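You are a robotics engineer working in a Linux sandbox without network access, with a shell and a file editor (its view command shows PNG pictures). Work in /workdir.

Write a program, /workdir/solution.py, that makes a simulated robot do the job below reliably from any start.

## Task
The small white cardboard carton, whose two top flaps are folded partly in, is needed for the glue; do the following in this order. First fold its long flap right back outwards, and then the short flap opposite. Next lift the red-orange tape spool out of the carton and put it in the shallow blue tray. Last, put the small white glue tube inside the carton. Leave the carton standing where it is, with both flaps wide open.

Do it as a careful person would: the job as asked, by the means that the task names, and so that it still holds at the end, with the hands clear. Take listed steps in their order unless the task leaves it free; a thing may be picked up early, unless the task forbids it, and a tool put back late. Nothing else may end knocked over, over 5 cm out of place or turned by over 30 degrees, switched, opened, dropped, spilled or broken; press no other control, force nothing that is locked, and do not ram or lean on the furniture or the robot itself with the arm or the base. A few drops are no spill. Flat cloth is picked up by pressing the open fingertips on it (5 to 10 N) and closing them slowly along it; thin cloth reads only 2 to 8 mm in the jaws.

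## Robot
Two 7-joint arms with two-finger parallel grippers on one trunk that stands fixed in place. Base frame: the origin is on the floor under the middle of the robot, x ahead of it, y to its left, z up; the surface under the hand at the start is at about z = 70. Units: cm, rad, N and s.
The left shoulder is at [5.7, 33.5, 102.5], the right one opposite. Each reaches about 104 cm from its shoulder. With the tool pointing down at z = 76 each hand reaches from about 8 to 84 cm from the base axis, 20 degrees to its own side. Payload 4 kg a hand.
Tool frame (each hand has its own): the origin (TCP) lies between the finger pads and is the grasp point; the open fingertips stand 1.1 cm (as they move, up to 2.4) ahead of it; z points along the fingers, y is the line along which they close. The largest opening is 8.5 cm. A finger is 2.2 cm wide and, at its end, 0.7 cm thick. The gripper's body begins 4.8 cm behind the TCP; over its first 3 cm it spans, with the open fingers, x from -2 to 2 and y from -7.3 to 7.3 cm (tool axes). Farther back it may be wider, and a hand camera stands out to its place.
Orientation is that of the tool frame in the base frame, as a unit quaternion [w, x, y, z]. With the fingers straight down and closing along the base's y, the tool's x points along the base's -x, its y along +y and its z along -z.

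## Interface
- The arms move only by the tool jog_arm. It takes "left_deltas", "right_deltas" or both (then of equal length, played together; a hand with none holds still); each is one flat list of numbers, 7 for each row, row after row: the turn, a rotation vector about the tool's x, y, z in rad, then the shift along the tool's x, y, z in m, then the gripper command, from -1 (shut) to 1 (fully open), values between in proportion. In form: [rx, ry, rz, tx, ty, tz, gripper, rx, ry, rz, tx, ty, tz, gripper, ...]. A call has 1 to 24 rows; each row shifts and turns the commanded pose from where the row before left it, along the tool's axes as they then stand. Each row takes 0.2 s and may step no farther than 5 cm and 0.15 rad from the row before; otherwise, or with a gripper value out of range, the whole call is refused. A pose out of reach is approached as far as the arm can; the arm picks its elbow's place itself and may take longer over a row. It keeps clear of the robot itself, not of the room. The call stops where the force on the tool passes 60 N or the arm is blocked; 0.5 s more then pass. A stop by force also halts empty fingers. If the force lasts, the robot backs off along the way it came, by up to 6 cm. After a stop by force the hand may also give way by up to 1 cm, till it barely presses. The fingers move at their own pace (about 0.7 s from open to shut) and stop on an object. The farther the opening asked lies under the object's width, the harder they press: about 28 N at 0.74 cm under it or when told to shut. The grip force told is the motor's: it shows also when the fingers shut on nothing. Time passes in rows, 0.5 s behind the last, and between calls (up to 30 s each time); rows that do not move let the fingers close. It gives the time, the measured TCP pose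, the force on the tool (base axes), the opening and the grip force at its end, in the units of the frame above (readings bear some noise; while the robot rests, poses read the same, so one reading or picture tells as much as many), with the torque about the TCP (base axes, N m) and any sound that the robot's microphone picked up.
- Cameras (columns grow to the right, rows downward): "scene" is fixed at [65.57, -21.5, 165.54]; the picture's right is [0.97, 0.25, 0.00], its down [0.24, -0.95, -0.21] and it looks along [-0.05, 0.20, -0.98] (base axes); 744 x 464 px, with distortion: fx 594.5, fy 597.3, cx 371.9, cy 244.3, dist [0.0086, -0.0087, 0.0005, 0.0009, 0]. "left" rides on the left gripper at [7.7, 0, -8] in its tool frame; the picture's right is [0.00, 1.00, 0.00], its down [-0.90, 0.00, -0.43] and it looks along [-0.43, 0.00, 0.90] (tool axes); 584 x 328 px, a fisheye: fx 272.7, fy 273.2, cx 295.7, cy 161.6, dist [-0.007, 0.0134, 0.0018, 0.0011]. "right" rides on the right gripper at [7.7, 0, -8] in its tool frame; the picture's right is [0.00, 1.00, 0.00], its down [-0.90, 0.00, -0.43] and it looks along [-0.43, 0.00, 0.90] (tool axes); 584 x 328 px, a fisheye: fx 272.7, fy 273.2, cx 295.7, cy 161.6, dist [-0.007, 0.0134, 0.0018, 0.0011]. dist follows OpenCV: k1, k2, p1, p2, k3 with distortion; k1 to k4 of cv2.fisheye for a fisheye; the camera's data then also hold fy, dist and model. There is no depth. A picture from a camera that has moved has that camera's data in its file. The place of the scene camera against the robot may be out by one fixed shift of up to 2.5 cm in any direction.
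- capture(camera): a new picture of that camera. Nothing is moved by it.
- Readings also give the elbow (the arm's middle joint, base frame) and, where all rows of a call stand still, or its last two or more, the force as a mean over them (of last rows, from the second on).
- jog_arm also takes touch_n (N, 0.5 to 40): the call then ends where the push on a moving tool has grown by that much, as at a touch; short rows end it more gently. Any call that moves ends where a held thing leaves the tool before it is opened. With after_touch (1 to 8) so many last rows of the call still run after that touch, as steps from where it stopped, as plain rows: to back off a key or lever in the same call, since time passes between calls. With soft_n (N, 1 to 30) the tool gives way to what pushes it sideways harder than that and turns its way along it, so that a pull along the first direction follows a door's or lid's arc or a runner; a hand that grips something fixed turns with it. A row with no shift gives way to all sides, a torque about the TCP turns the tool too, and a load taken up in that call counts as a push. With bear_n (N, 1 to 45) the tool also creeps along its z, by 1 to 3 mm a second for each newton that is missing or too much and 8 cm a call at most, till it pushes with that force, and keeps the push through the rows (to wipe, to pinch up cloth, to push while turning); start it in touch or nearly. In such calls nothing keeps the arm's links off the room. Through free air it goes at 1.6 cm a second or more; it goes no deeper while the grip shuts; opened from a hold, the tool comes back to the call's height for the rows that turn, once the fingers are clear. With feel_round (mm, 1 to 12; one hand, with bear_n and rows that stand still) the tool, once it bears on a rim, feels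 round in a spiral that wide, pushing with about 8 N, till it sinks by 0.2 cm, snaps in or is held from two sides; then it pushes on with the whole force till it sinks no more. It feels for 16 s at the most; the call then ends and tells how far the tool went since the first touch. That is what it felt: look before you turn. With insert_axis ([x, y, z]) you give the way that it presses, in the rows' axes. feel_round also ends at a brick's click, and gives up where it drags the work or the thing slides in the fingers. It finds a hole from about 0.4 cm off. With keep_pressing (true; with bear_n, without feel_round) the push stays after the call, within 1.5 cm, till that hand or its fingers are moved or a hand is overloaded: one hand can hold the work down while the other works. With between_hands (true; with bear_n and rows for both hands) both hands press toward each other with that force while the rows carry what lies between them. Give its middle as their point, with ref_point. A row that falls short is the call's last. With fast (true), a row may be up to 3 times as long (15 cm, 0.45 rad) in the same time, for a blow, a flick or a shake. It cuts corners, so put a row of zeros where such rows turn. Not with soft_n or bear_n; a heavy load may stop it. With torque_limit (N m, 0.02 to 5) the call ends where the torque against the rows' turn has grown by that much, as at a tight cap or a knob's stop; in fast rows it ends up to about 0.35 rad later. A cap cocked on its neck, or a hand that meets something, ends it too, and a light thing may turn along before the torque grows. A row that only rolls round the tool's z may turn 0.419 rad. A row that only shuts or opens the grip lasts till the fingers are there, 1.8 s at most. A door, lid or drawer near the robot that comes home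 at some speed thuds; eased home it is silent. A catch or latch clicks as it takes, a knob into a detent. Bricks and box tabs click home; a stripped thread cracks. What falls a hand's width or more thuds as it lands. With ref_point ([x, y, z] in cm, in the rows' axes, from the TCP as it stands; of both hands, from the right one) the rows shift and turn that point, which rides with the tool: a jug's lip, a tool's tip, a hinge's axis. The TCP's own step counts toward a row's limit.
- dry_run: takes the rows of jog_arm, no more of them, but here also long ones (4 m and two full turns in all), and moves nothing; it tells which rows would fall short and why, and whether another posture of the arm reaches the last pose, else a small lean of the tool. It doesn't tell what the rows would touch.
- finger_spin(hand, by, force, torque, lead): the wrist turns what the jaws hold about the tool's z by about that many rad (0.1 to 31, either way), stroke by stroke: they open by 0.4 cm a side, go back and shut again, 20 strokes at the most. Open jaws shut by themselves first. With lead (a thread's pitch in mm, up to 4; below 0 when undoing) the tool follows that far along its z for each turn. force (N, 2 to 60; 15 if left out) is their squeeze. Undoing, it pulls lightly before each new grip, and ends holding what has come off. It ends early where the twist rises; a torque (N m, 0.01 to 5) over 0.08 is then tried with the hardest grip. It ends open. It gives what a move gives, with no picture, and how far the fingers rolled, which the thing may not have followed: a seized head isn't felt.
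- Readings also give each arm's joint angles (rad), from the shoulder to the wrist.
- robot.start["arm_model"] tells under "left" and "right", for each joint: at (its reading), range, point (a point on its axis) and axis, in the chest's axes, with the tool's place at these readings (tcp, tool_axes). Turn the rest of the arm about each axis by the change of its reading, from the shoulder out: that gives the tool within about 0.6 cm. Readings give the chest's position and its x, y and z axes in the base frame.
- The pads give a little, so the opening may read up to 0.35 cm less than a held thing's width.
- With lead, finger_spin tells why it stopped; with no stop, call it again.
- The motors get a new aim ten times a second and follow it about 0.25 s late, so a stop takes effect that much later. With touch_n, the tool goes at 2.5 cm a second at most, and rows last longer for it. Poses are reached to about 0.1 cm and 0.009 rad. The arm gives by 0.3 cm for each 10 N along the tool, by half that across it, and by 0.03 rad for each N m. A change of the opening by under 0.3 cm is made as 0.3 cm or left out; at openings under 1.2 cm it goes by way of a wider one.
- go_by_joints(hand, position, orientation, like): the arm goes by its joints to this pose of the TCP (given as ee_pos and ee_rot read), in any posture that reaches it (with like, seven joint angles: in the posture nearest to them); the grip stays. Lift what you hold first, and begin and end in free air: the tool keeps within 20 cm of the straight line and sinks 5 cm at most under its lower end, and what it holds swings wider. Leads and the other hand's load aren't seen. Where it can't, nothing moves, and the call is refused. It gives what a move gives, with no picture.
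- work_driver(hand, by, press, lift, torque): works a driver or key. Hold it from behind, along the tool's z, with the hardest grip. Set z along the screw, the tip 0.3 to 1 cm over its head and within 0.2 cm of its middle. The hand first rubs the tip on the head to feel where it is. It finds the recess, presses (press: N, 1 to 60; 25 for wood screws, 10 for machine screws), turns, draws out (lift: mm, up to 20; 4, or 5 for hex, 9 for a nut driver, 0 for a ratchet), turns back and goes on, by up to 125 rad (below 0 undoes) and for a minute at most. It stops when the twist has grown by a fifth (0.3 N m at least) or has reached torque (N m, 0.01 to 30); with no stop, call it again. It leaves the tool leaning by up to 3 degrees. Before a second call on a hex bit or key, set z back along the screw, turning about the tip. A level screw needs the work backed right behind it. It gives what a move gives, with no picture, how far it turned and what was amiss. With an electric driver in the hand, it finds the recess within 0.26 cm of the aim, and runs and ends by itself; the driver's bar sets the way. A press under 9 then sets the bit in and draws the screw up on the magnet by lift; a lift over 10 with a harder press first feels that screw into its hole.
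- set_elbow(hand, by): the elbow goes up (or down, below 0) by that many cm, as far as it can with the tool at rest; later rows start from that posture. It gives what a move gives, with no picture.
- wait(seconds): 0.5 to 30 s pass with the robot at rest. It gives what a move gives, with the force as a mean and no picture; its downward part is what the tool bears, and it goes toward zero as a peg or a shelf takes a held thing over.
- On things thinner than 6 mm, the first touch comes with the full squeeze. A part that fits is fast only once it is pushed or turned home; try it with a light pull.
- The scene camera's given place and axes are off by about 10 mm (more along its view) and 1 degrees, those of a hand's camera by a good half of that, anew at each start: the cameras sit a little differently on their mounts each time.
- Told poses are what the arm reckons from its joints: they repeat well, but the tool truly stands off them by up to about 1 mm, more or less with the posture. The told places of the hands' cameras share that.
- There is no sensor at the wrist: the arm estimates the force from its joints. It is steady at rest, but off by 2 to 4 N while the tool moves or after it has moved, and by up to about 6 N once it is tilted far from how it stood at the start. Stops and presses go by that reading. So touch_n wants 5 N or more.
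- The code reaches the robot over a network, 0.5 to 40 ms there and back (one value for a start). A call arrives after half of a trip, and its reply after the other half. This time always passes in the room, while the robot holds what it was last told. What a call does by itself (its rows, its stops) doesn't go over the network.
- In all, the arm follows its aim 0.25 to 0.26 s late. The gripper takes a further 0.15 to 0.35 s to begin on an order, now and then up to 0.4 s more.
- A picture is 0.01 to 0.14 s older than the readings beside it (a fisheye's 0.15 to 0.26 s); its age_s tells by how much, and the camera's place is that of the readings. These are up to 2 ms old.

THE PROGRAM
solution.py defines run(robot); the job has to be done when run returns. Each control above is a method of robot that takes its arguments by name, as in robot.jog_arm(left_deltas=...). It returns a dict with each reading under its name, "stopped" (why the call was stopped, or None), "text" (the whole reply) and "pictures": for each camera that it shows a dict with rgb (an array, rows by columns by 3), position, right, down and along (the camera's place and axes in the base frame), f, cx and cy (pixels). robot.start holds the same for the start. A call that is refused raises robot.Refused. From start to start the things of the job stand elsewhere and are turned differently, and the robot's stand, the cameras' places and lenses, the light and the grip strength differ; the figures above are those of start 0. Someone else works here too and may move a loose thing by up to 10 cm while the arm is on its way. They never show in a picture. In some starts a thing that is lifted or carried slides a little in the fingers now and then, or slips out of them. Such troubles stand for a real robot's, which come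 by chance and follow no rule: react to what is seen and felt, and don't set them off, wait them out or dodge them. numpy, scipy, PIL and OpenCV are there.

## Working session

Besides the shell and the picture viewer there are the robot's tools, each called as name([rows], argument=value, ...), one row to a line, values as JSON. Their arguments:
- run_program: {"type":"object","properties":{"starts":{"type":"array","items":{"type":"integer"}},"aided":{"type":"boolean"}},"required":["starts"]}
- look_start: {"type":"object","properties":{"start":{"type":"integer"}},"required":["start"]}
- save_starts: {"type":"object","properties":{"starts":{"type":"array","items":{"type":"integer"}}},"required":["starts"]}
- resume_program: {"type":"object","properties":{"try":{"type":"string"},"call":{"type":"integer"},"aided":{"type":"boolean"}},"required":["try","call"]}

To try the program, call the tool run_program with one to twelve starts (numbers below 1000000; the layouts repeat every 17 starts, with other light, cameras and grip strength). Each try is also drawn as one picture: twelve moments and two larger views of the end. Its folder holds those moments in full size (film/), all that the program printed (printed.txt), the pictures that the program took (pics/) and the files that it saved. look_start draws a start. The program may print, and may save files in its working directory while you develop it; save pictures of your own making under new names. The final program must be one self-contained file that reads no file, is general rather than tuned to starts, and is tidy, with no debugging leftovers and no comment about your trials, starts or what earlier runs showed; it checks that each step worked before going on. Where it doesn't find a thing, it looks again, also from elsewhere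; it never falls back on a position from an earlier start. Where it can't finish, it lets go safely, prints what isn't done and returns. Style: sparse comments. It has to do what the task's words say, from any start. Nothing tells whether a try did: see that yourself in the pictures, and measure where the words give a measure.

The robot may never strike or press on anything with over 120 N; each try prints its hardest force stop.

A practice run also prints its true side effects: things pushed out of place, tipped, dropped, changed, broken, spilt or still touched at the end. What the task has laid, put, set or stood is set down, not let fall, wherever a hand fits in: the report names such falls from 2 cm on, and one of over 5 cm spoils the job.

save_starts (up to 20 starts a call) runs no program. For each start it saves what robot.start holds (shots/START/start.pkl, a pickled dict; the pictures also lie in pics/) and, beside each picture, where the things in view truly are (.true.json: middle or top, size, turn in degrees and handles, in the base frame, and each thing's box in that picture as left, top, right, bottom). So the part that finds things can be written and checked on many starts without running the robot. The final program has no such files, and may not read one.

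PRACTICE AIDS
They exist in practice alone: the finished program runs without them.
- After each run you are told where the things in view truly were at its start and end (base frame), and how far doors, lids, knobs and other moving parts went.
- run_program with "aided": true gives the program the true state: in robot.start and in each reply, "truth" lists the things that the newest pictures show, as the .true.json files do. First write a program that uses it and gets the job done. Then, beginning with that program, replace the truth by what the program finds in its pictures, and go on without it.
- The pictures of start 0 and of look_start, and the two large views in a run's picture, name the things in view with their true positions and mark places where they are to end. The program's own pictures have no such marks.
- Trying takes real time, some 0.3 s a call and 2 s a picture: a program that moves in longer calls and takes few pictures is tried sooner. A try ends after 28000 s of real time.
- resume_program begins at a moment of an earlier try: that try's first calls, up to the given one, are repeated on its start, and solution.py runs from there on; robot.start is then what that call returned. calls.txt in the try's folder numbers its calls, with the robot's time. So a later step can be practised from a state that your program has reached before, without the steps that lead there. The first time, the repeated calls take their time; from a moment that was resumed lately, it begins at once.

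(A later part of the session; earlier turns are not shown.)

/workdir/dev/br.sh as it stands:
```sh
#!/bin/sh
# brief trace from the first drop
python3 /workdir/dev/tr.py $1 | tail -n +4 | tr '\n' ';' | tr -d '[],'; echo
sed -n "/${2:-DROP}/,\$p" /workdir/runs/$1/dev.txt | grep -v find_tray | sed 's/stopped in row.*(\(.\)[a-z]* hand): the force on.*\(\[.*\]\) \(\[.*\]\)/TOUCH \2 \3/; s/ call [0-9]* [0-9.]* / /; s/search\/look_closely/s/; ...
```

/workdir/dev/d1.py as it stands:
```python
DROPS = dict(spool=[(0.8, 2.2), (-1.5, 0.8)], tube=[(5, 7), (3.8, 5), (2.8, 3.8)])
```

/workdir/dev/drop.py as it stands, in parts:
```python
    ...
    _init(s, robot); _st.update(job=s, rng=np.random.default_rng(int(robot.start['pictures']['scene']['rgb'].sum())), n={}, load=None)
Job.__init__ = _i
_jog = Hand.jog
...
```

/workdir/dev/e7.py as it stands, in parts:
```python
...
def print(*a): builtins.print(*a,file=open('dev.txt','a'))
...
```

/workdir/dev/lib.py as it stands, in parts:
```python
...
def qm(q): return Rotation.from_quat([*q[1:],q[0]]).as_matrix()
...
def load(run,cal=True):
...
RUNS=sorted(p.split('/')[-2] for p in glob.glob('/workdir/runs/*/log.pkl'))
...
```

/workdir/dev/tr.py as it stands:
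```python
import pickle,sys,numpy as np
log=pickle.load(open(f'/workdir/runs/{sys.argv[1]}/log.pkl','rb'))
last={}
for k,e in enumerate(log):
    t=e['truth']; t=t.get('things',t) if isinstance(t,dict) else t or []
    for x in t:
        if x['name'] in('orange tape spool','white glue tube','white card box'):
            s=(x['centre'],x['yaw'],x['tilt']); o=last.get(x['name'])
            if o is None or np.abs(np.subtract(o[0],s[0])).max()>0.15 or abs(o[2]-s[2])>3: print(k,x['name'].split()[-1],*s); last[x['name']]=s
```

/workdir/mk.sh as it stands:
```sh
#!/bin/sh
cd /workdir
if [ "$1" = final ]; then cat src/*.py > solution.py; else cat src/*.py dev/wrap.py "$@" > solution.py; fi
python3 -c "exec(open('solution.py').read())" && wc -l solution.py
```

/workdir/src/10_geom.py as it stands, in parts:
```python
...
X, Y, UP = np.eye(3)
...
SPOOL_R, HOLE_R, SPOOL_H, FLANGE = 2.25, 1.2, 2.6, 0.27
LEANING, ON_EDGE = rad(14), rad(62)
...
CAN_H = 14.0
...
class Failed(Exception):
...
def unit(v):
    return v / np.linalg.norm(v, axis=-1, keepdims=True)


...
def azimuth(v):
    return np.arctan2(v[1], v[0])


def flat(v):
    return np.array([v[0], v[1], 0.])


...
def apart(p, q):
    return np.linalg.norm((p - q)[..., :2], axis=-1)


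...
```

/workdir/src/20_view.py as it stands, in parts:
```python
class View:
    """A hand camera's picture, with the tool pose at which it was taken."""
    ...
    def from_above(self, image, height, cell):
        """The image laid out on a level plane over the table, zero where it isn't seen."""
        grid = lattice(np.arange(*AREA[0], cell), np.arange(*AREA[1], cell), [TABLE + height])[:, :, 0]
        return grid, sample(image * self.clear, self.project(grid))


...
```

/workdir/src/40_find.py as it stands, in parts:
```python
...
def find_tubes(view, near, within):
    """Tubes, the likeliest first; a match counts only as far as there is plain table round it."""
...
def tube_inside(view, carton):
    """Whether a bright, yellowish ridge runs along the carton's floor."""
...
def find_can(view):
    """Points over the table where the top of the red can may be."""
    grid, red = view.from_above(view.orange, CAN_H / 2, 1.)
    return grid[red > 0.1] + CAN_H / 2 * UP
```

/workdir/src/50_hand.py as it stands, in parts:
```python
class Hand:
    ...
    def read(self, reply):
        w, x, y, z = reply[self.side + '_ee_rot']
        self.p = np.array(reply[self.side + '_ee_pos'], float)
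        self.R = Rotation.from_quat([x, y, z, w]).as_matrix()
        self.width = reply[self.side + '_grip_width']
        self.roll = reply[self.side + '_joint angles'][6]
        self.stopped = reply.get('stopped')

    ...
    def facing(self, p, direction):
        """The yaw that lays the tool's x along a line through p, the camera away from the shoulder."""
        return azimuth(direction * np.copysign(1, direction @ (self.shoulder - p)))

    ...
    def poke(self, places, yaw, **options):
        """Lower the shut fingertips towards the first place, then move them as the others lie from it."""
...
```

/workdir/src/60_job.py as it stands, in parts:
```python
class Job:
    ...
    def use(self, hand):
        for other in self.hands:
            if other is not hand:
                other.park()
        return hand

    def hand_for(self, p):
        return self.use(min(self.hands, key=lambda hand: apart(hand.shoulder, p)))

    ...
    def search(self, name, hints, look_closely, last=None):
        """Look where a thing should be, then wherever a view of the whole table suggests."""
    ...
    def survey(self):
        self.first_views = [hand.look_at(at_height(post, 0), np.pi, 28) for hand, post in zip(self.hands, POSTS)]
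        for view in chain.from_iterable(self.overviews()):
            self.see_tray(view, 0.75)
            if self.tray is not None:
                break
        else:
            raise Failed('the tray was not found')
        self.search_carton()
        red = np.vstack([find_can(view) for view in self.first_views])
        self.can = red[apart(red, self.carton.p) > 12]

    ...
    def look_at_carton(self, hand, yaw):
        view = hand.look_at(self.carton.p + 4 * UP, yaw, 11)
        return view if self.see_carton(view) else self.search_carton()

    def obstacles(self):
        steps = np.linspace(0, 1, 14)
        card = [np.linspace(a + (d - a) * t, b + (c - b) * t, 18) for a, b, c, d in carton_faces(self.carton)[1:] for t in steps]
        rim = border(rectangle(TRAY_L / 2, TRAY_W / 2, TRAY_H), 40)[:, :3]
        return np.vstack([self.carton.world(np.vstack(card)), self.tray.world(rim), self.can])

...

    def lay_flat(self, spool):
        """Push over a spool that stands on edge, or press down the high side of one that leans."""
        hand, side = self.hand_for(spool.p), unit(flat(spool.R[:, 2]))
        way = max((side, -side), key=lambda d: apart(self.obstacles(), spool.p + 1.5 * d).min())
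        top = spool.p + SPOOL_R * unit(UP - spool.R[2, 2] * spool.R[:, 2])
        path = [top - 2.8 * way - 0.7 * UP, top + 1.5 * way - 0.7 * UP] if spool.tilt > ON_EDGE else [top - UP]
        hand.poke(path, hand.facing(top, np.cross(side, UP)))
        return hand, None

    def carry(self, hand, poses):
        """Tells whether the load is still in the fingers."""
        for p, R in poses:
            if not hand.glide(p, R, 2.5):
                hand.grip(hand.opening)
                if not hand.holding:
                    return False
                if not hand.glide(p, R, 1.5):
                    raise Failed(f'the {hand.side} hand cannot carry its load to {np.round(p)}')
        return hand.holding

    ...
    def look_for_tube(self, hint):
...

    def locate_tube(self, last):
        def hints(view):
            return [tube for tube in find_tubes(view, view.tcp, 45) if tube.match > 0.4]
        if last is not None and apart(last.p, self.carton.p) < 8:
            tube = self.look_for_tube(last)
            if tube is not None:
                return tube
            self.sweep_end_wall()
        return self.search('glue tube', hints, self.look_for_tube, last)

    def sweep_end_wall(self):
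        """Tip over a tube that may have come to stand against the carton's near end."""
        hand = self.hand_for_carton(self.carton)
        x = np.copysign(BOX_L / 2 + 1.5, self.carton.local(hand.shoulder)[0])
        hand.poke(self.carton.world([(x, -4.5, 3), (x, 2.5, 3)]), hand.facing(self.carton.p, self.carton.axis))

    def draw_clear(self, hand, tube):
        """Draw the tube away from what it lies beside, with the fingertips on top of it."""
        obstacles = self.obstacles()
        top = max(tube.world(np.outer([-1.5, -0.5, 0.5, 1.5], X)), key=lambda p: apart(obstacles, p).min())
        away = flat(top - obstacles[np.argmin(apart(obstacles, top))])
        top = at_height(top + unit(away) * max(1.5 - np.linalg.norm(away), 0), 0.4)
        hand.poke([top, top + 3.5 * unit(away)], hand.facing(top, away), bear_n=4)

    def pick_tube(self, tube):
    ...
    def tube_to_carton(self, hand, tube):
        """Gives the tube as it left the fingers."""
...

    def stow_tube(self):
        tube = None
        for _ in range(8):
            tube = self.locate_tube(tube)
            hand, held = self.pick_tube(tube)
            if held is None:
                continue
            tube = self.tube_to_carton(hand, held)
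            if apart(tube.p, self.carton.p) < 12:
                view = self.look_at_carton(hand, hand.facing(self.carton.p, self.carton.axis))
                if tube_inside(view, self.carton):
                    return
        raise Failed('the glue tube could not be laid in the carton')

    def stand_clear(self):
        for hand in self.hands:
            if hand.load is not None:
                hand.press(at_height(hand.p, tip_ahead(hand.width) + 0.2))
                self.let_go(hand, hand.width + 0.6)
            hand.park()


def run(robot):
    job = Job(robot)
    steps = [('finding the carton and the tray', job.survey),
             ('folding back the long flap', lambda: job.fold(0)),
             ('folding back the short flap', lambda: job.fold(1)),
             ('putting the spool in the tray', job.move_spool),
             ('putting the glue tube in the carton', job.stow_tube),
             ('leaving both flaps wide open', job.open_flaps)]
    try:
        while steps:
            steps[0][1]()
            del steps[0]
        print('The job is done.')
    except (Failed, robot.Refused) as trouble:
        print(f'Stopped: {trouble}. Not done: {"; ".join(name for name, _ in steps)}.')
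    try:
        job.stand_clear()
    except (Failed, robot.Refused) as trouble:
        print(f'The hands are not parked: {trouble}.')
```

```bash
cd /workdir && dev/br.sh 018_start37 DROP 22; echo;  dev/br.sh 018_start40 DROP 0; dev/br.sh 018_start38 DROP 0
```

```text
8 spool 65.1 -3.8 71.3 134.0 180;10 spool 68.2 -17.5 72.3 -171.0 90;11 spool 68.9 -21.1 72.3 -169.0 90;12 spool 68.1 -17.8 72.3 -168.0 90;13 spool 68.6 -21.1 72.3 -169.0 90;14 spool 67.8 -17.7 72.3 -168.0 90;15 spool 68.4 -21.1 72.3 -169.0 90;16 spool 67.6 -17.8 72.3 -168.0 90;17 spool 68.3 -21.3 72.3 -169.0 90;18 spool 67.5 -17.9 72.3 -168.0 90;19 spool 68.0 -21.4 72.3 -169.0 90;20 spool 67.1 -17.7 72.3 -168.0 90;
DROP spool [ 66.86 -11.81 78.79] [ -6.08 -11.82 8.79]
grip 3.6 -> 3.59 [ 66.86 -11.81 78.8 ] lean 5
LOOK 8 right locate_spool/s [ 66.92 -11.78 85.98]
spool [65.09 -3.66 71.38] yaw 90 tilt 0 m 0.99
LOOK 9 right stray_spool [65.13 -3.67 80.73]
spool [65.21 -3.73 71.37] yaw 90 tilt 0 m 0.96
grip 5.3 -> 5.3 [65.13 -3.67 80.75] lean 0
grip 3.6999999999999997 -> 4.29 [65.15 -3.69 73.32] lean 0
DROP spool [ 68.36 -13.52 78.82] [ -4.58 -13.52 8.82]
grip 3.6999999999999997 -> 3.67 [ 68.36 -13.52 78.82] lean 0
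LOOK 10 right locate_spool/s [ 68.37 -13.54 85.92]
spool [ 68.46 -17.4 72.33] yaw -170 tilt 89 m 0.99
LOOK 11 right locate_spool/s [ 68.54 -17.42 85.98]
spool [ 69.16 -21.08 72.36] yaw -169 tilt 90 m 0.98
LOOK 12 right locate_spool/s [ 69.2 -21.08 85.92]
spool [ 68.31 -17.76 72.36] yaw -169 tilt 90 m 0.98
LOOK 13 right locate_spool/s [ 68.33 -17.82 86.05]
spool [ 68.83 -21.05 72.36] yaw -169 tilt 90 m 0.98
LOOK 14 right locate_spool/s [ 68.84 -21.03 86.02]
spool [ 67.94 -17.7 72.36] yaw -169 tilt 90 m 0.97
LOOK 15 right locate_spool/s [ 67.94 -17.66 85.94]
spool [ 68.56 -21.06 72.34] yaw 12 tilt 90 m 0.97

8 spool 64.6 -15.7 71.3 -90.0 0;10 spool 62.9 -29.1 72.1 -169.0 90;12 spool 62.2 -38.7 77.6 -170.0 90;13 spool 62.2 -38.7 72.3 -169.0 90;14 spool 61.5 -35.3 72.3 -169.0 90;15 spool 62.0 -38.7 72.3 -171.0 90;16 spool 61.4 -35.3 72.3 -170.0 90;17 spool 62.0 -39.1 72.3 -171.0 90;18 spool 61.3 -35.7 72.3 -170.0 90;19 spool 61.9 -39.6 72.3 -170.0 90;20 spool 61.1 -35.6 72.3 -169.0 90;21 spool 61.8 -39.5 72.3 -169.0 90;22 spool 61.0 -36.1 72.3 -168.0 90;
8 spool 62.2 7.1 72.1 -101.0 90;10 spool 58.2 -17.8 72.4 86.0 90;11 spool 61.7 -17.9 72.3 86.0 90;12 spool 58.1 -17.6 72.3 88.0 90;13 spool 54.6 -17.4 72.3 87.0 90;14 spool 58.1 -17.6 72.3 86.0 90;15 spool 61.8 -17.8 72.3 87.0 90;16 spool 58.2 -17.7 72.3 88.0 90;17 spool 54.8 -17.4 72.3 87.0 90;18 spool 58.2 -17.6 72.3 86.0 90;19 spool 61.6 -17.9 72.3 86.0 90;20 spool 65.1 -18.2 72.3 87.0 90;
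```

```bash
cd /workdir && python3 - <<'E'
def between(p,a,b,new):
    s=open(p).read(); i=s.index(a); j=s.index(b,i); open(p,'w').write(s[:i]+new+s[j:])
J='src/60_job.py'
between(J,'    def lay_flat','    def carry','''    def lay_flat(self, spool):
        """Bear on the top of a tilted spool's flange, and draw it to the side that has more room."""
        hand, side = self.hand_for(spool.p), unit(flat(spool.R[:, 2]))
        way = max((side, -side), key=lambda d: apart(self.obstacles(), spool.p + 1.5 * d).min())
        top = spool.p + SPOOL_R * unit(UP - spool.R[2, 2] * spool.R[:, 2]) + 1.3 * way - 0.8 * UP
        hand.poke([top, top + (3 if spool.tilt > ON_EDGE else 1) * way], hand.facing(top, np.cross(side, UP)), bear_n=4)
        return hand, None

''')
E
./mk.sh dev/drop.py dev/d1.py
```

```text
1283 solution.py
```

run_program(starts=[37,38,40], aided=true)

```text
start 37: the program ran to its end; ended at 281 s after 186 calls; force stops 0; side effects: none; picture: runs/019_start37/film.png
truly, at the start (base frame, cm): white box lid middle [73.0, 0.7, 76.8], turned to 125.0 degrees (shut 175.0, open 0.0); white box flap middle [73.0, -1.4, 75.9], turned to -125.0 degrees (shut -170.0, open 0.0); orange tape spool middle [73.0, 0.0, 71.4], turned -90.0 degrees; board tray top [70.4, -19.2, 70.2], turned -171.0 degrees; white glue tube middle [73.1, 27.2, 70.5], turned 59.0 degrees; white card box middle [73.0, 0.0, 72.1], turned 0.0 degrees; blue board tray middle [70.4, -19.2, 71.2], turned -171.0 degrees; narrow charger lead tip middle [84.3, -44.3, 70.3], turned 179.0 degrees; steel alcohol dish middle [68.2, -60.2, 71.6], turned -90.0 degrees
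truly, at the end (base frame, cm): white box lid middle [73.1, 5.6, 74.3], turned to 3.2 degrees (shut 175.0, open 0.0); white box flap middle [73.1, -4.6, 74.3], turned to -3.3 degrees (shut -170.0, open 0.0); orange tape spool middle [69.9, -19.5, 71.5], turned -32.0 degrees; board tray top [70.4, -19.2, 70.2], turned -171.0 degrees; white glue tube middle [73.0, 0.4, 70.6], turned -6.0 degrees; white card box middle [73.1, 0.0, 72.1], turned 0.0 degrees; grey scrap tray middle [56.3, -65.2, 71.2], turned -90.0 degrees; steel alcohol dish middle [68.2, -60.2, 71.6], turned -90.0 degrees
truly, parts that move: white box lid turns from 175 (shut) to 0 (open) degrees: 125 at the start, 3.2 to 125 on the way, 3.2 at the end; white box flap turns from -170 (shut) to 0 (open) degrees: -125 at the start, -125 to -3.3 on the way, -3.3 at the end; pliers handle turns from 0 (shut) to 38 (open) degrees: 0 at the start, 0 to 0 on the way, 0 at the end; curved tweezers arm turns from 0 (shut) to 4 (open) degrees: -0 at the start, -0 to -0 on the way, -0 at the end
The job is done.

start 38: the program ran to its end; ended at 848 s after 451 calls; force stops 0; side effects: tape spool was dropped, not set down; orange tape spool was let fall 6 cm into its place; picture: runs/019_start38/film.png
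truly, at the start (base frame, cm): white box lid middle [73.0, 0.7, 76.8], turned to 125.0 degrees (shut 175.0, open 0.0); white box flap middle [73.0, -1.4, 75.9], turned to -125.0 degrees (shut -170.0, open 0.0); orange tape spool middle [73.0, 0.0, 71.4], turned -90.0 degrees; board tray top [58.5, -13.9, 70.2], turned 175.0 degrees; white glue tube middle [57.9, 40.6, 70.5], turned 124.0 degrees; white card box middle [73.0, 0.0, 72.1], turned 0.0 degrees; blue board tray middle [58.5, -13.9, 71.2], turned 175.0 degrees
truly, at the end (base frame, cm): white box lid middle [73.1, 5.5, 74.2], turned to 1.8 degrees (shut 175.0, open 0.0); white box flap middle [73.2, -4.7, 74.2], turned to -0.4 degrees (shut -170.0, open 0.0); orange tape spool middle [54.5, -10.4, 71.5], turned 39.0 degrees; board tray top [58.5, -13.9, 70.2], turned 175.0 degrees; white glue tube middle [72.3, 0.5, 70.6], turned 151.0 degrees; white card box middle [73.2, -0.2, 72.1], turned 1.0 degrees; grey scrap tray middle [56.3, -65.2, 71.2], turned -90.0 degrees; steel alcohol dish middle [68.2, -60.2, 71.6], turned -90.0 degrees; blue board tray middle [58.5, -13.9, 71.2], turned 175.0 degrees
truly, parts that move: white box lid turns from 175 (shut) to 0 (open) degrees: 125 at the start, 1.8 to 125 on the way, 1.8 at the end; white box flap turns from -170 (shut) to 0 (open) degrees: -125 at the start, -125 to -0.4 on the way, -0.4 at the end; screen press knob slides from 0 (shut) to 54 (open) mm: -0 at the start, -0 to -0 on the way, -0 at the end
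Stopped: the glue tube was not found. Not done: putting the glue tube in the carton; leaving both flaps wide open.

start 40: the program ran to its end; ended at 256 s after 172 calls; force stops 0; side effects: tape spool tipped; picture: runs/019_start40/film.png
truly, at the start (base frame, cm): white box lid middle [73.0, -4.3, 76.8], turned to 125.0 degrees (shut 175.0, open 0.0); white box flap middle [73.0, -6.4, 75.9], turned to -125.0 degrees (shut -170.0, open 0.0); orange tape spool middle [73.0, -5.0, 71.4], turned -90.0 degrees; board tray top [62.8, -38.5, 70.2], turned 17.0 degrees; white glue tube middle [58.9, 12.3, 70.5], turned 14.0 degrees; white card box middle [73.0, -5.0, 72.1], turned 0.0 degrees; blue board tray middle [62.8, -38.5, 71.2], turned 17.0 degrees; empty red can middle [81.6, 40.4, 76.8], turned -132.0 degrees
truly, at the end (base frame, cm): white box lid middle [73.1, 0.6, 74.2], turned to 1.1 degrees (shut 175.0, open 0.0); white box flap middle [73.1, -9.6, 74.1], turned to -0.2 degrees (shut -170.0, open 0.0); orange tape spool middle [62.3, -38.5, 71.5], turned -151.0 degrees; board tray top [62.8, -38.6, 70.2], turned 16.0 degrees; white glue tube middle [72.4, -5.0, 70.6], turned 37.0 degrees; white card box middle [73.1, -5.0, 72.1], turned 0.0 degrees; blue board tray middle [62.8, -38.6, 71.2], turned 16.0 degrees; grey scrap tray middle [56.3, -70.2, 71.2], turned -90.0 degrees; steel alcohol dish middle [68.2, -65.2, 71.6], turned -90.0 degrees
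truly, parts that move: white box lid turns from 175 (shut) to 0 (open) degrees: 125 at the start, 1.1 to 125 on the way, 1.1 at the end; white box flap turns from -170 (shut) to 0 (open) degrees: -125 at the start, -125 to -0.2 on the way, -0.2 at the end
The job is done.
```

```bash
cd /workdir && for r in 37 38 40; do dev/br.sh 019_start$r DROP 0; done; echo; dev/br.sh 019_start38 'DROP tube' 60 | tail -n +2 | grep -v '^carton' | cut -c1-100 | sed 's/locate_tube.//'; grep -c lay_flat runs/019_start*/dev.txt
```

```text
8 spool 61.2 -3.2 72.1 -12.0 90;10 spool 67.0 -7.2 71.3 -32.0 0;12 spool 69.8 -19.5 76.9 -32.0 0;13 spool 69.9 -19.5 71.5 -32.0 0;16 tube 64.5 -1.5 70.5 -32.0 5;19 tube 67.2 -6.6 70.5 -38.0 5;21 tube 67.9 -0.1 70.5 98.0 5;24 tube 66.2 -0.3 70.4 94.0 165;26 tube 73.0 0.4 70.6 -6.0 165;
8 spool 60.6 0.2 72.1 112.0 90;8 box 73.1 -0.2 72.1 1.0 0;10 spool 54.5 -10.4 71.5 39.0 0;13 tube 65.6 0.6 70.4 179.0 165;16 tube 65.0 0.4 70.4 124.0 165;19 tube 70.9 0.3 73.0 172.0 89;23 tube 72.3 0.5 70.6 151.0 5;
8 spool 63.9 -29.1 71.3 -117.0 0;12 spool 62.3 -38.5 76.7 -151.0 180;13 spool 62.3 -38.5 71.5 -151.0 180;16 tube 68.0 -6.1 70.5 78.0 5;19 tube 66.7 -6.0 70.5 78.0 5;21 tube 66.2 -2.6 70.4 88.0 165;24 tube 72.4 -5.0 70.6 37.0 165;

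DROP tube [66.46 0.01 78.05] [-6.58 0.03 8.05]
grip 0.7 -> 0.61 [66.46 0.01 78.05] lean 3
LOOK 13 left look_at_carton [72.19 0.45 84.96]
tube_inside False
LOOK 14 left look_for_tube [66.61 -0.03 86.93]
tubes [65.61 0.57 70.38] yaw 179 tilt 7 m 1.00
LOOK 15 left pick_tube [65.56 0.62 80.36]
tubes [65.46 0.56 70.39] yaw 180 tilt 7 m 0.92
grip 2.2 -> 2.2 [65.57 0.62 80.37] lean 0
grip 0.7 -> 1.19 [65.43 0.54 72.55] lean 0
DROP tube [68.51 -0.25 78.1 ] [-4.68 0.02 8.1 ]
grip 0.7 -> 0.61 [68.5 -0.25 78.1 ] lean 4
LOOK 16 left look_at_carton [72.23 0.25 85.02]
tube_inside False
LOOK 17 right look_for_tube [68.53 -0.3 87.05]
tubes [65.18 0.43 70.56] yaw 128 tilt 0 m 0.93
LOOK 18 left pick_tube [65.12 0.43 80.52]
tubes [64.96 0.37 70.38] yaw 124 tilt 7 m 1.00
grip 2.2 -> 2.2 [65.12 0.43 80.52] lean 0
grip 0.7 -> 1.16 [65.05 0.31 72.6 ] lean 0
DROP tube [70.37 -0.18 78.2 ] [-2.94 0.01 8.2 ]
grip 0.7 -> 0.61 [70.37 -0.18 78.2 ] lean 4
LOOK 19 left look_at_carton [72.42 0.3 84.93]
tube_inside False
LOOK 20 right look_for_tube [69.85 -0.46 86.98]
tubes [75.2 11.88 70.6 ] yaw 168 tilt 1 m 0.28 | [56.36 -8.85 70.6 ] yaw 179 tilt 1 m 0.20
LOOK 21 right look_for_tube [69.85 -0.46 86.96]
tubes [69.83 -8.27 70.6 ] yaw -112 tilt 1 m 0.35 | [75.59 13.7 70.56] yaw -15 tilt 0 m 0.33
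LOOK 22 right look_for_tube [69.18 -0.83 92.95]
tubes [75.69 12.14 70.56] yaw 3 tilt 0 m 0.34 | [55.25 -7.78 70.6 ] yaw -165 tilt 1 m 0.22
LOOK 23 right search/look_for_tube [69.94 -0.51 86.95]
tubes [56.1 -8.74 70.6 ] yaw 180 tilt 1 m 0.23 | [77.9 -3.07 70.6 ] yaw -102 tilt 1 m 0.04
LOOK 24 right search/look_for_tube [69.88 -0.53 87.04]
tubes [69.68 -8.14 70.6 ] yaw -107 tilt 1 m 0.35 | [ 77.01 -11.03 70.56] yaw 49 tilt 0 m 0.28
LOOK 25 right search/look_for_tube [69.08 -0.75 92.98]
tubes [75.41 12.14 70.38] yaw 176 tilt 7 m 0.33 | [57.63 -8.14 70.56] yaw 15 tilt 0 m 0.19
tubes [58.07 40.84 70.38] yaw 124 tilt 7 m 1.00
tubes [ 69.72 -59.51 70.56] yaw -41 tilt 0 m 0.61 | [ 63.84 -63.03 70.56] yaw -97 tilt 0 m 0.51
LOOK 26 left search/look_for_tube [58.09 40.9 86.88]
tubes [45.57 29.35 70.38] yaw 168 tilt 7 m 0.29 | [73.38 38.16 70.39] yaw -157 tilt 7 m 0.20
LOOK 27 left search/look_for_tube [58.15 40.83 87.01]
tubes [67.2 42.86 70.56] yaw 25 tilt 0 m 0.13 | [67.11 49.82 70.56] yaw -7 tilt 0 m 0.11
LOOK 28 left search/look_for_tube [58.12 40.85 93.02]
tubes [50.01 41.42 70.56] yaw 97 tilt 0 m 0.41 | [45.63 34.86 70.38] yaw 172 tilt 7 m 0.35
LOOK 29 right search/look_for_tube [ 69.75 -59.5 87.04]
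tubes [ 63.01 -59.76 70.56] yaw 82 tilt 0 m 0.54 | [ 73.19 -58.97 70.56] yaw -116 tilt 0 m 0.47
LOOK 30 right search/look_for_tube [ 69.77 -59.53 86.97]
tubes [ 60.09 -59.33 70.38] yaw -83 tilt 7 m 0.38 | [ 77.28 -69.65 70.56] yaw 8 tilt 0 m 0.24
LOOK 31 right search/look_for_tube [ 69.78 -59.5 93.04]
runs/019_start37/dev.txt:0
runs/019_start38/dev.txt:0
runs/019_start40/dev.txt:0
```

```bash
cd /workdir && python3 - <<'E'
def sub(p,a,b):
    s=open(p).read(); assert s.count(a)==1,(p,a,s.count(a)); open(p,'w').write(s.replace(a,b))
def between(p,a,b,new):
    s=open(p).read(); i=s.index(a); j=s.index(b,i); open(p,'w').write(s[:i]+new+s[j:])
J='src/60_job.py'
between(J,'    def locate_tube','    def sweep_end_wall','''    def locate_tube(self, last):
        def hints(view):
            return [tube for tube in find_tubes(view, view.tcp, 45) if tube.match > 0.45]
        return self.search('glue tube', hints, self.look_for_tube, last)

''')
between(J,'    def stow_tube','    def stand_clear','''    def tube_stowed(self, hand):
        view = self.look_at_carton(self.use(hand), hand.facing(self.carton.p, self.carton.axis))
        return tube_inside(view, self.carton)

    def stow_tube(self):
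        tube = None
        for _ in range(10):
            tube = self.locate_tube(tube)
            hand, held = self.pick_tube(tube)
            if held is None:
                continue
            tube = self.tube_to_carton(hand, held)
            if apart(tube.p, self.carton.p) < 12:
                if self.tube_stowed(hand):
                    return
                if self.look_for_tube(tube) is None:
                    self.sweep_end_wall()
                    if self.tube_stowed(hand):
                        return
        raise Failed('the glue tube could not be laid in the carton')

''')
sub(J,"('leaving both flaps wide open'","('checking that both flaps are still wide open'")
E
echo 'DROPS = dict(spool=[], tube=[(5.2, 5.8), (4.0, 5.5), (4.0, 5.5)])' > dev/d1.py; ./mk.sh dev/drop.py dev/d1.py; grep 'LOOK 10 ' runs/018_start37/dev.txt runs/018_start38/dev.txt; grep capture runs/018_start37/calls.txt | sed -n '11p';  grep capture runs/018_start38/calls.txt | sed -n '11p'
```

```text
1285 solution.py
runs/018_start37/dev.txt:LOOK 10 call 69 99.6 right locate_spool/search/look_closely [ 68.37 -13.54  85.92]
runs/018_start38/dev.txt:LOOK 10 call 72 106.5 left locate_spool/search/look_closely [59.53 -9.03 86.03]
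69 99.6 s capture
72 106.5 s capture
```

resume_program(try="018_start37", call=69, aided=true)

```text
start 37: the program crashed; ended at 100 s after 0 calls; force stops 0; side effects: tape spool tipped; orange tape spool was let fall 4 cm into its place; picture: runs/020_start37/film.png
truly, at the start (base frame, cm): white box lid middle [73.0, 0.7, 76.8], turned to 125.0 degrees (shut 175.0, open 0.0); white box flap middle [73.0, -1.4, 75.9], turned to -125.0 degrees (shut -170.0, open 0.0); orange tape spool middle [73.0, 0.0, 71.4], turned -90.0 degrees; board tray top [70.4, -19.2, 70.2], turned -171.0 degrees; white glue tube middle [73.1, 27.2, 70.5], turned 59.0 degrees; white card box middle [73.0, 0.0, 72.1], turned 0.0 degrees; blue board tray middle [70.4, -19.2, 71.2], turned -171.0 degrees; narrow charger lead tip middle [84.3, -44.3, 70.3], turned 179.0 degrees; steel alcohol dish middle [68.2, -60.2, 71.6], turned -90.0 degrees
truly, at the end (base frame, cm): white box lid middle [72.9, 5.6, 74.3], turned to 2.2 degrees (shut 175.0, open 0.0); white box flap middle [72.9, -4.6, 74.2], turned to -2.7 degrees (shut -170.0, open 0.0); orange tape spool middle [68.2, -17.5, 72.3], turned -171.0 degrees; board tray top [70.4, -19.2, 70.2], turned -171.0 degrees; white glue tube middle [73.1, 27.2, 70.5], turned 59.0 degrees; white card box middle [72.9, -0.1, 72.1], turned 0.0 degrees; blue board tray middle [70.4, -19.2, 71.2], turned -171.0 degrees; stripped phone frame middle [104.0, -11.2, 95.3], turned -106.0 degrees; foil tape strip middle [103.5, -7.1, 95.2], turned -106.0 degrees; narrow charger lead tip middle [84.3, -44.3, 70.3], turned 179.0 degrees; foil tape tail middle [105.4, -7.7, 95.2], turned to -0.2 degrees (shut 0.0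, open 100.0); wide charger lead tip middle [90.9, -41.8, 70.3], turned 135.0 degrees; gold phone back cover middle [105.9, -21.8, 96.1], turned -147.0 degrees; white charging lead middle [92.4, -48.2, 71.1]
truly, parts that move: white box lid turns from 175 (shut) to 0 (open) degrees: 125 at the start, 2.2 to 125 on the way, 2.2 at the end; white box flap turns from -170 (shut) to 0 (open) degrees: -125 at the start, -125 to -2.7 on the way, -2.7 at the end; pliers handle turns from 0 (shut) to 38 (open) degrees: 0 at the start, 0 to 0 on the way, 0 at the end; foil tape tail turns from 0 (shut) to 100 (open) degrees: -0.2 at the start, -0.2 to -0.2 on the way, -0.2 at the end; curved tweezers arm turns from 0 (shut) to 4 (open) degrees: -0 at the start, -0 to -0 on the way, -0 at the end; straight tweezers arm turns from 0 (shut) to 4 (open) degrees: -0 at the start, -0 to -0 on the way, -0 at the end
Traceback (most recent call last):
  File "solution.py", line 1249, in run
    try: _run(robot)
         ~~~~^^^^^^^
  File "solution.py", line 1191, in run
    job = Job(robot)
  File "solution.py", line 1259, in _i
    _init(s, robot); _st.update(job=s, rng=np.random.default_rng(int(robot.start['pictures']['scene']['rgb'].sum())), n={}, load=None)
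                                                                     ~~~~~~~~~~~~~~~~~~~~~~~^^^^^^^^^
KeyError: 'scene'
```

resume_program(try="018_start38", call=72, aided=true)

```text
start 38: the program crashed; ended at 106 s after 0 calls; force stops 0; side effects: tape spool tipped; tape spool was dropped, not set down; orange tape spool was let fall 5 cm into its place; picture: runs/021_start38/film.png
truly, at the start (base frame, cm): white box lid middle [73.0, 0.7, 76.8], turned to 125.0 degrees (shut 175.0, open 0.0); white box flap middle [73.0, -1.4, 75.9], turned to -125.0 degrees (shut -170.0, open 0.0); orange tape spool middle [73.0, 0.0, 71.4], turned -90.0 degrees; board tray top [58.5, -13.9, 70.2], turned 175.0 degrees; white glue tube middle [57.9, 40.6, 70.5], turned 124.0 degrees; white card box middle [73.0, 0.0, 72.1], turned 0.0 degrees; blue board tray middle [58.5, -13.9, 71.2], turned 175.0 degrees
truly, at the end (base frame, cm): white box lid middle [73.1, 5.5, 74.3], turned to 3.0 degrees (shut 175.0, open 0.0); white box flap middle [73.1, -4.7, 74.3], turned to -3.5 degrees (shut -170.0, open 0.0); orange tape spool middle [58.2, -17.8, 72.4], turned 86.0 degrees; board tray top [58.5, -13.6, 70.2], turned 176.0 degrees; white glue tube middle [57.9, 40.6, 70.5], turned 124.0 degrees; white card box middle [73.1, -0.1, 72.1], turned 0.0 degrees; blue board tray middle [58.5, -13.6, 71.2], turned 176.0 degrees; grey scrap tray middle [56.3, -65.2, 71.2], turned -90.0 degrees; steel alcohol dish middle [68.2, -60.2, 71.6], turned -90.0 degrees
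truly, parts that move: white box lid turns from 175 (shut) to 0 (open) degrees: 125 at the start, 3 to 125 on the way, 3 at the end; white box flap turns from -170 (shut) to 0 (open) degrees: -125 at the start, -125 to -3.5 on the way, -3.5 at the end
Traceback (most recent call last):
  File "solution.py", line 1249, in run
    try: _run(robot)
         ~~~~^^^^^^^
  File "solution.py", line 1191, in run
    job = Job(robot)
  File "solution.py", line 1259, in _i
    _init(s, robot); _st.update(job=s, rng=np.random.default_rng(int(robot.start['pictures']['scene']['rgb'].sum())), n={}, load=None)
                                                                     ~~~~~~~~~~~~~~~~~~~~~~~^^^^^^^^^
KeyError: 'scene'
```

```bash
cd /workdir && python3 - <<'E'
s=open('dev/drop.py').read()
s=s.replace("int(robot.start['pictures']['scene']['rgb'].sum())","int(list(robot.start['pictures'].values())[0]['rgb'].sum()) + SEED")
s=s.replace("Job.__init__ = _i","    if robot.start['clock'] > 50: s.flaps = np.array([0.05, 0.05])\nSEED = 0\nJob.__init__ = _i")
open('dev/drop.py','w').write(s)
E
./mk.sh dev/drop.py dev/d1.py
```

```text
1287 solution.py
```

resume_program(try="018_start37", call=69, aided=true)

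```text
start 37: the program ran to its end; ended at 211 s after 69 calls; force stops 0; side effects: tape spool tipped; orange tape spool was let fall 4 cm into its place; picture: runs/022_start37/film.png
truly, at the start (base frame, cm): white box lid middle [73.0, 0.7, 76.8], turned to 125.0 degrees (shut 175.0, open 0.0); white box flap middle [73.0, -1.4, 75.9], turned to -125.0 degrees (shut -170.0, open 0.0); orange tape spool middle [73.0, 0.0, 71.4], turned -90.0 degrees; board tray top [70.4, -19.2, 70.2], turned -171.0 degrees; white glue tube middle [73.1, 27.2, 70.5], turned 59.0 degrees; white card box middle [73.0, 0.0, 72.1], turned 0.0 degrees; blue board tray middle [70.4, -19.2, 71.2], turned -171.0 degrees; narrow charger lead tip middle [84.3, -44.3, 70.3], turned 179.0 degrees; steel alcohol dish middle [68.2, -60.2, 71.6], turned -90.0 degrees
truly, at the end (base frame, cm): white box lid middle [72.9, 5.6, 74.3], turned to 2.2 degrees (shut 175.0, open 0.0); white box flap middle [72.9, -4.6, 74.2], turned to -2.7 degrees (shut -170.0, open 0.0); orange tape spool middle [68.2, -17.5, 72.3], turned -171.0 degrees; board tray top [70.4, -19.2, 70.2], turned -171.0 degrees; white glue tube middle [73.1, 27.2, 70.5], turned 59.0 degrees; white card box middle [72.9, -0.1, 72.1], turned 0.0 degrees; grey scrap tray middle [56.3, -65.2, 71.2], turned -90.0 degrees; steel alcohol dish middle [68.2, -60.2, 71.6], turned -90.0 degrees
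truly, parts that move: white box lid turns from 175 (shut) to 0 (open) degrees: 125 at the start, 2.2 to 125 on the way, 2.2 at the end; white box flap turns from -170 (shut) to 0 (open) degrees: -125 at the start, -125 to -2.7 on the way, -2.7 at the end
Stopped: the spool was not found. Not done: putting the spool in the tray; putting the glue tube in the carton; checking that both flaps are still wide open.
```

```bash
cd /workdir && dev/br.sh 022_start37 'LOOK 0' 40 | cut -c1-100
```

```text
LOOK 0 left survey [72. 22.06 98.27]
LOOK 1 right survey [ 71.94 -22.03 98.03]
carton [72.95 0.05 70. ] yaw -0 tilt 0 m 0.86 flaps [3. 3.]
carton [73.1 -0.09 70. ] yaw -0 tilt 0 m 0.95 flaps [1. 3.]
LOOK 2 right search_carton/s [71.93 -0.71 87.92]
carton [72.94 -0.06 70. ] yaw -0 tilt 0 m 0.97 flaps [1. 2.]
LOOK 3 right spool_from_carton [72.75 -0.12 79.72]
carton [72.86 -0.08 70. ] yaw -0 tilt 0 m 0.94 flaps [1. 2.]
spool None
LOOK 4 right locate_spool/s [72.11 -0.49 85.98]
spool None
LOOK 5 right locate_spool/s [70.85 -1.04 92.89]
spool None
spool None
spool None
LOOK 6 left locate_spool/search/overviews [60.32 2.11 97.89]
spool None
LOOK 7 right locate_spool/search/overviews [74.47 -4.4 97.18]
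spool None
LOOK 8 left locate_spool/search/overviews [56.02 44.96 97.87]
spool None
LOOK 9 right locate_spool/search/overviews [ 56. -44.98 97.96]
spool [ 67.93 -18.35 72.71] yaw 20 tilt 80 m 0.70
LOOK 10 right locate_spool/s [ 67.87 -18.33 86.08]
spool None
LOOK 11 right locate_spool/s [ 67.89 -18.43 92.99]
spool None
LOOK 12 left locate_spool/search/overviews [74.33 41.88 97.78]
spool None
LOOK 13 right locate_spool/search/overviews [ 74.28 -41.91 97.91]
spool [ 69.23 -20.45 72.75] yaw 49 tilt 19 m 0.55
LOOK 14 right locate_spool/s [ 69.26 -20.35 85.92]
spool None
LOOK 15 right locate_spool/s [ 69.3 -20.49 93.03]
spool None
LOOK 16 left locate_spool/search/overviews [72.01 22.06 97.98]
spool None
LOOK 17 right locate_spool/search/overviews [ 72.02 -22.1 98.08]
spool None
END 210.7 calls 69 looks 18
```

```bash
cd /workdir && cat > dev/t34.py <<'E'
exec(open('/workdir/dev/lib.py').read())
for run in [r for r in RUNS if r>='012' and r[:3] not in('020','021')]:
    log=pickle.load(open(f'/workdir/runs/{run}/log.pkl','rb'))[:2]; out=[]
    for e in log:
        s=e['side']; r=e['reply']; v=View(e['pic'],np.array(r[s+'_ee_pos']),qm(r[s+'_ee_rot']),8.5)
        grid,red=v.from_above(v.orange,7,1.)
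        lab,n=ndimage.label(ndimage.binary_dilation(red>0.1))
        out+=['(%.0f %.0f)%d'%(*grid[lab==k].mean(0)[:2],((lab==k)&(red>0.1)).sum()) for k in range(1,n+1)]
    print(run[-3:],*out,end=' | ')
E
python3 dev/t34.py
```

```text
102 (82 40)11 | 103 (85 45)5 (86 52)16 (68 -69)20 | 109 (82 54)27 (81 45)9 (65 -69)32 | 104 (83 40)15 | 105 (82 46)21 | 106 (82 46)23 | 107 (82 53)24 (81 45)6 | 108 (83 41)17 (80 26)2 | 110 (77 45)22 | 111 (77 41)19 (77 27)3 | 112 (82 45)20 | 113 (77 45)25 | 114 (81 40)11 | 115 (85 45)6 (86 53)16 (68 -69)20 | 116 (82 41)15 (80 26)2 | 110 (77 45)22 | 113 (77 45)25 | 115 (85 45)6 (86 53)17 (68 -69)20 | t34 (82 40)17 | t35 (86 44)5 (86 52)15 | t36 (81 40)15 | t42 (76 45)19 | t34 (82 40)18 | t35 (86 44)5 (86 52)15 | t42 (76 45)20 | t37 (81 45)21 | t38 (82 46)23 | t40 (82 41)14 | t47 (85 46)6 (86 53)24 (68 -69)20 | t37 (81 45)21 | t38 (82 46)23 | t40 (82 42)12 | t37 (81 45)21 | t38 (82 46)23 | t40 (82 41)14 | t37 (70 -11)13 (81 45)21 (69 -18)4 | 
```

```bash
cd /workdir && python3 - <<'E'
def sub(p,a,b):
    s=open(p).read(); assert s.count(a)==1,(p,a,s.count(a)); open(p,'w').write(s.replace(a,b))
J='src/60_job.py'
sub('src/40_find.py','''    grid, red = view.from_above(view.orange, CAN_H / 2, 1.)
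    return grid[red > 0.1] + CAN_H / 2 * UP''','''    grid, red = view.from_above(view.orange > 0.1, CAN_H / 2, 1.)
    return grid[(red > 0.5) & (cv2.blur(red, (5, 5)) > 0.17)] + CAN_H / 2 * UP''')
sub(J,'self.carton.p) > 12]','self.carton.p) > 16]')
sub(J,'hand.facing(top, away), bear_n','azimuth(-away), bear_n')
open('dev/drop.py','a').write('''_survey = Job.survey
def _s(s):
    _survey(s); s.can = s.can[apart(s.can, s.tray.p) > 16]
Job.survey = _s
''')
E
./mk.sh dev/drop.py dev/d1.py
```

```text
1291 solution.py
```

resume_program(try="018_start37", call=69, aided=true)

```text
start 37: the program ran to its end; ended at 332 s after 162 calls; force stops 0; side effects: orange tape spool was let fall 4 cm into its place; picture: runs/023_start37/film.png
truly, at the start (base frame, cm): white box lid middle [73.0, 0.7, 76.8], turned to 125.0 degrees (shut 175.0, open 0.0); white box flap middle [73.0, -1.4, 75.9], turned to -125.0 degrees (shut -170.0, open 0.0); orange tape spool middle [73.0, 0.0, 71.4], turned -90.0 degrees; board tray top [70.4, -19.2, 70.2], turned -171.0 degrees; white glue tube middle [73.1, 27.2, 70.5], turned 59.0 degrees; white card box middle [73.0, 0.0, 72.1], turned 0.0 degrees; blue board tray middle [70.4, -19.2, 71.2], turned -171.0 degrees; narrow charger lead tip middle [84.3, -44.3, 70.3], turned 179.0 degrees; steel alcohol dish middle [68.2, -60.2, 71.6], turned -90.0 degrees
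truly, at the end (base frame, cm): white box lid middle [72.9, 5.6, 74.3], turned to 2.1 degrees (shut 175.0, open 0.0); white box flap middle [72.9, -4.6, 74.2], turned to -2.7 degrees (shut -170.0, open 0.0); orange tape spool middle [68.5, -19.0, 71.5], turned -136.0 degrees; board tray top [70.4, -19.2, 70.2], turned -171.0 degrees; white glue tube middle [72.8, 0.0, 70.7], turned -177.0 degrees; white card box middle [72.9, -0.1, 72.1], turned 0.0 degrees; grey scrap tray middle [56.3, -65.2, 71.2], turned -90.0 degrees; steel alcohol dish middle [68.2, -60.2, 71.6], turned -90.0 degrees
truly, parts that move: white box lid turns from 175 (shut) to 0 (open) degrees: 125 at the start, 2.1 to 125 on the way, 2.1 at the end; white box flap turns from -170 (shut) to 0 (open) degrees: -125 at the start, -125 to -2.7 on the way, -2.7 at the end
The job is done.
```

resume_program(try="018_start38", call=72, aided=true)

```text
start 38: the program ran to its end; ended at 255 s after 103 calls; force stops 0; side effects: tape spool tipped; tape spool was dropped, not set down; orange tape spool was let fall 5 cm into its place; picture: runs/024_start38/film.png
truly, at the start (base frame, cm): white box lid middle [73.0, 0.7, 76.8], turned to 125.0 degrees (shut 175.0, open 0.0); white box flap middle [73.0, -1.4, 75.9], turned to -125.0 degrees (shut -170.0, open 0.0); orange tape spool middle [73.0, 0.0, 71.4], turned -90.0 degrees; board tray top [58.5, -13.9, 70.2], turned 175.0 degrees; white glue tube middle [57.9, 40.6, 70.5], turned 124.0 degrees; white card box middle [73.0, 0.0, 72.1], turned 0.0 degrees; blue board tray middle [58.5, -13.9, 71.2], turned 175.0 degrees
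truly, at the end (base frame, cm): white box lid middle [73.1, 5.5, 74.3], turned to 3.0 degrees (shut 175.0, open 0.0); white box flap middle [73.1, -4.7, 74.3], turned to -3.5 degrees (shut -170.0, open 0.0); orange tape spool middle [57.2, -17.6, 72.3], turned 86.0 degrees; board tray top [58.5, -13.7, 70.2], turned 176.0 degrees; white glue tube middle [57.9, 40.6, 70.5], turned 124.0 degrees; white card box middle [73.1, -0.1, 72.1], turned 0.0 degrees; grey scrap tray middle [56.3, -65.2, 71.2], turned -90.0 degrees; steel alcohol dish middle [68.2, -60.2, 71.6], turned -90.0 degrees; blue board tray middle [58.5, -13.7, 71.2], turned 176.0 degrees
truly, parts that move: white box lid turns from 175 (shut) to 0 (open) degrees: 125 at the start, 3 to 125 on the way, 3 at the end; white box flap turns from -170 (shut) to 0 (open) degrees: -125 at the start, -125 to -3.5 on the way, -3.5 at the end
Stopped: the spool could not be taken to the tray. Not done: putting the spool in the tray; putting the glue tube in the carton; checking that both flaps are still wide open.
```

```bash
cd /workdir && sed -i 's/tail -n +4/tail -n +2/' dev/br.sh; dev/br.sh 023_start37 'LOOK 0' 0; grep -E 'DROP|poke' runs/023_start37/dev.txt | cut -c1-70; dev/br.sh 024_start38 'LOOK 5 ' 16 | cut -c1-200
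```

```text
0 tube 73.1 27.2 70.5 59.0 5;0 box 72.9 -0.1 72.1 0.0 0;8 spool 68.5 -19.0 71.5 -136.0 0;11 tube 66.7 21.7 70.5 63.0 5;13 tube 64.9 -1.6 70.5 84.0 5;17 tube 65.1 -2.5 70.4 -73.0 165;21 tube 66.0 -0.3 70.6 146.0 124;25 tube 73.0 0.0 76.1 -178.0 124;26 tube 72.8 0.0 70.7 -177.0 129;
   STOP call 30 move_spool/lay_flat/poke stopped in row 12 (right hand
   STOP call 37 move_spool/lay_flat/poke stopped in row 12 (right hand
  DROP tube [67.7  -0.11 78.41] [-5.18 -0.06  8.41]
  DROP tube [68.41 -0.11 78.77] [-4.61 -0.03  8.77]
  DROP tube [67.97  0.   78.21] [-5.04  0.1   8.21]
0 tube 57.9 40.6 70.5 124.0 5;0 box 73.1 -0.1 72.1 0.0 0;9 spool 58.4 -17.7 72.3 86.0 90;12 spool 58.0 -17.6 72.3 86.0 90;14 spool 57.7 -17.6 72.3 86.0 90;15 spool 57.5 -17.6 72.3 86.0 90;16 spool 57.
LOOK 5 right locate_spool/s [71.21 -1.22 92.87]
spool [ 60.05 -17.49 72.22] yaw -130 tilt 29 m 0.92
LOOK 6 right stray_spool [ 60.02 -17.52 81.55]
spool [ 58.29 -17.88 72.36] yaw 86 tilt 89 m 0.95
LOOK 7 right locate_spool/s [ 60.09 -17.43 86. ]
spool [ 58.31 -17.89 72.35] yaw -94 tilt 89 m 0.97
STOP call 33 lay_flat/poke TOUCH [41.89 41.85 98.07] [ 59.63 -17.98 77. ]
LOOK 8 right locate_spool/s [ 58.39 -17.82 86.02]
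spool [ 58.39 -17.49 72.43] yaw 86 tilt 89 m 0.94
STOP call 40 lay_flat/poke TOUCH [41.89 41.85 98.07] [ 59.57 -17.63 76.94]
LOOK 9 right locate_spool/s [ 58.38 -17.48 86.05]
spool [ 58.46 -17.44 72.39] yaw 86 tilt 90 m 0.98
STOP call 47 lay_flat/poke TOUCH [41.89 41.85 98.07] [ 59.8 -17.53 76.83]
LOOK 10 right locate_spool/s [ 58.47 -17.5 86.02]
spool [ 58.5 -17.45 72.39] yaw 86 tilt 89 m 0.93
STOP call 54 lay_flat/poke TOUCH [41.89 41.85 98.07] [ 59.83 -17.51 76.82]
```

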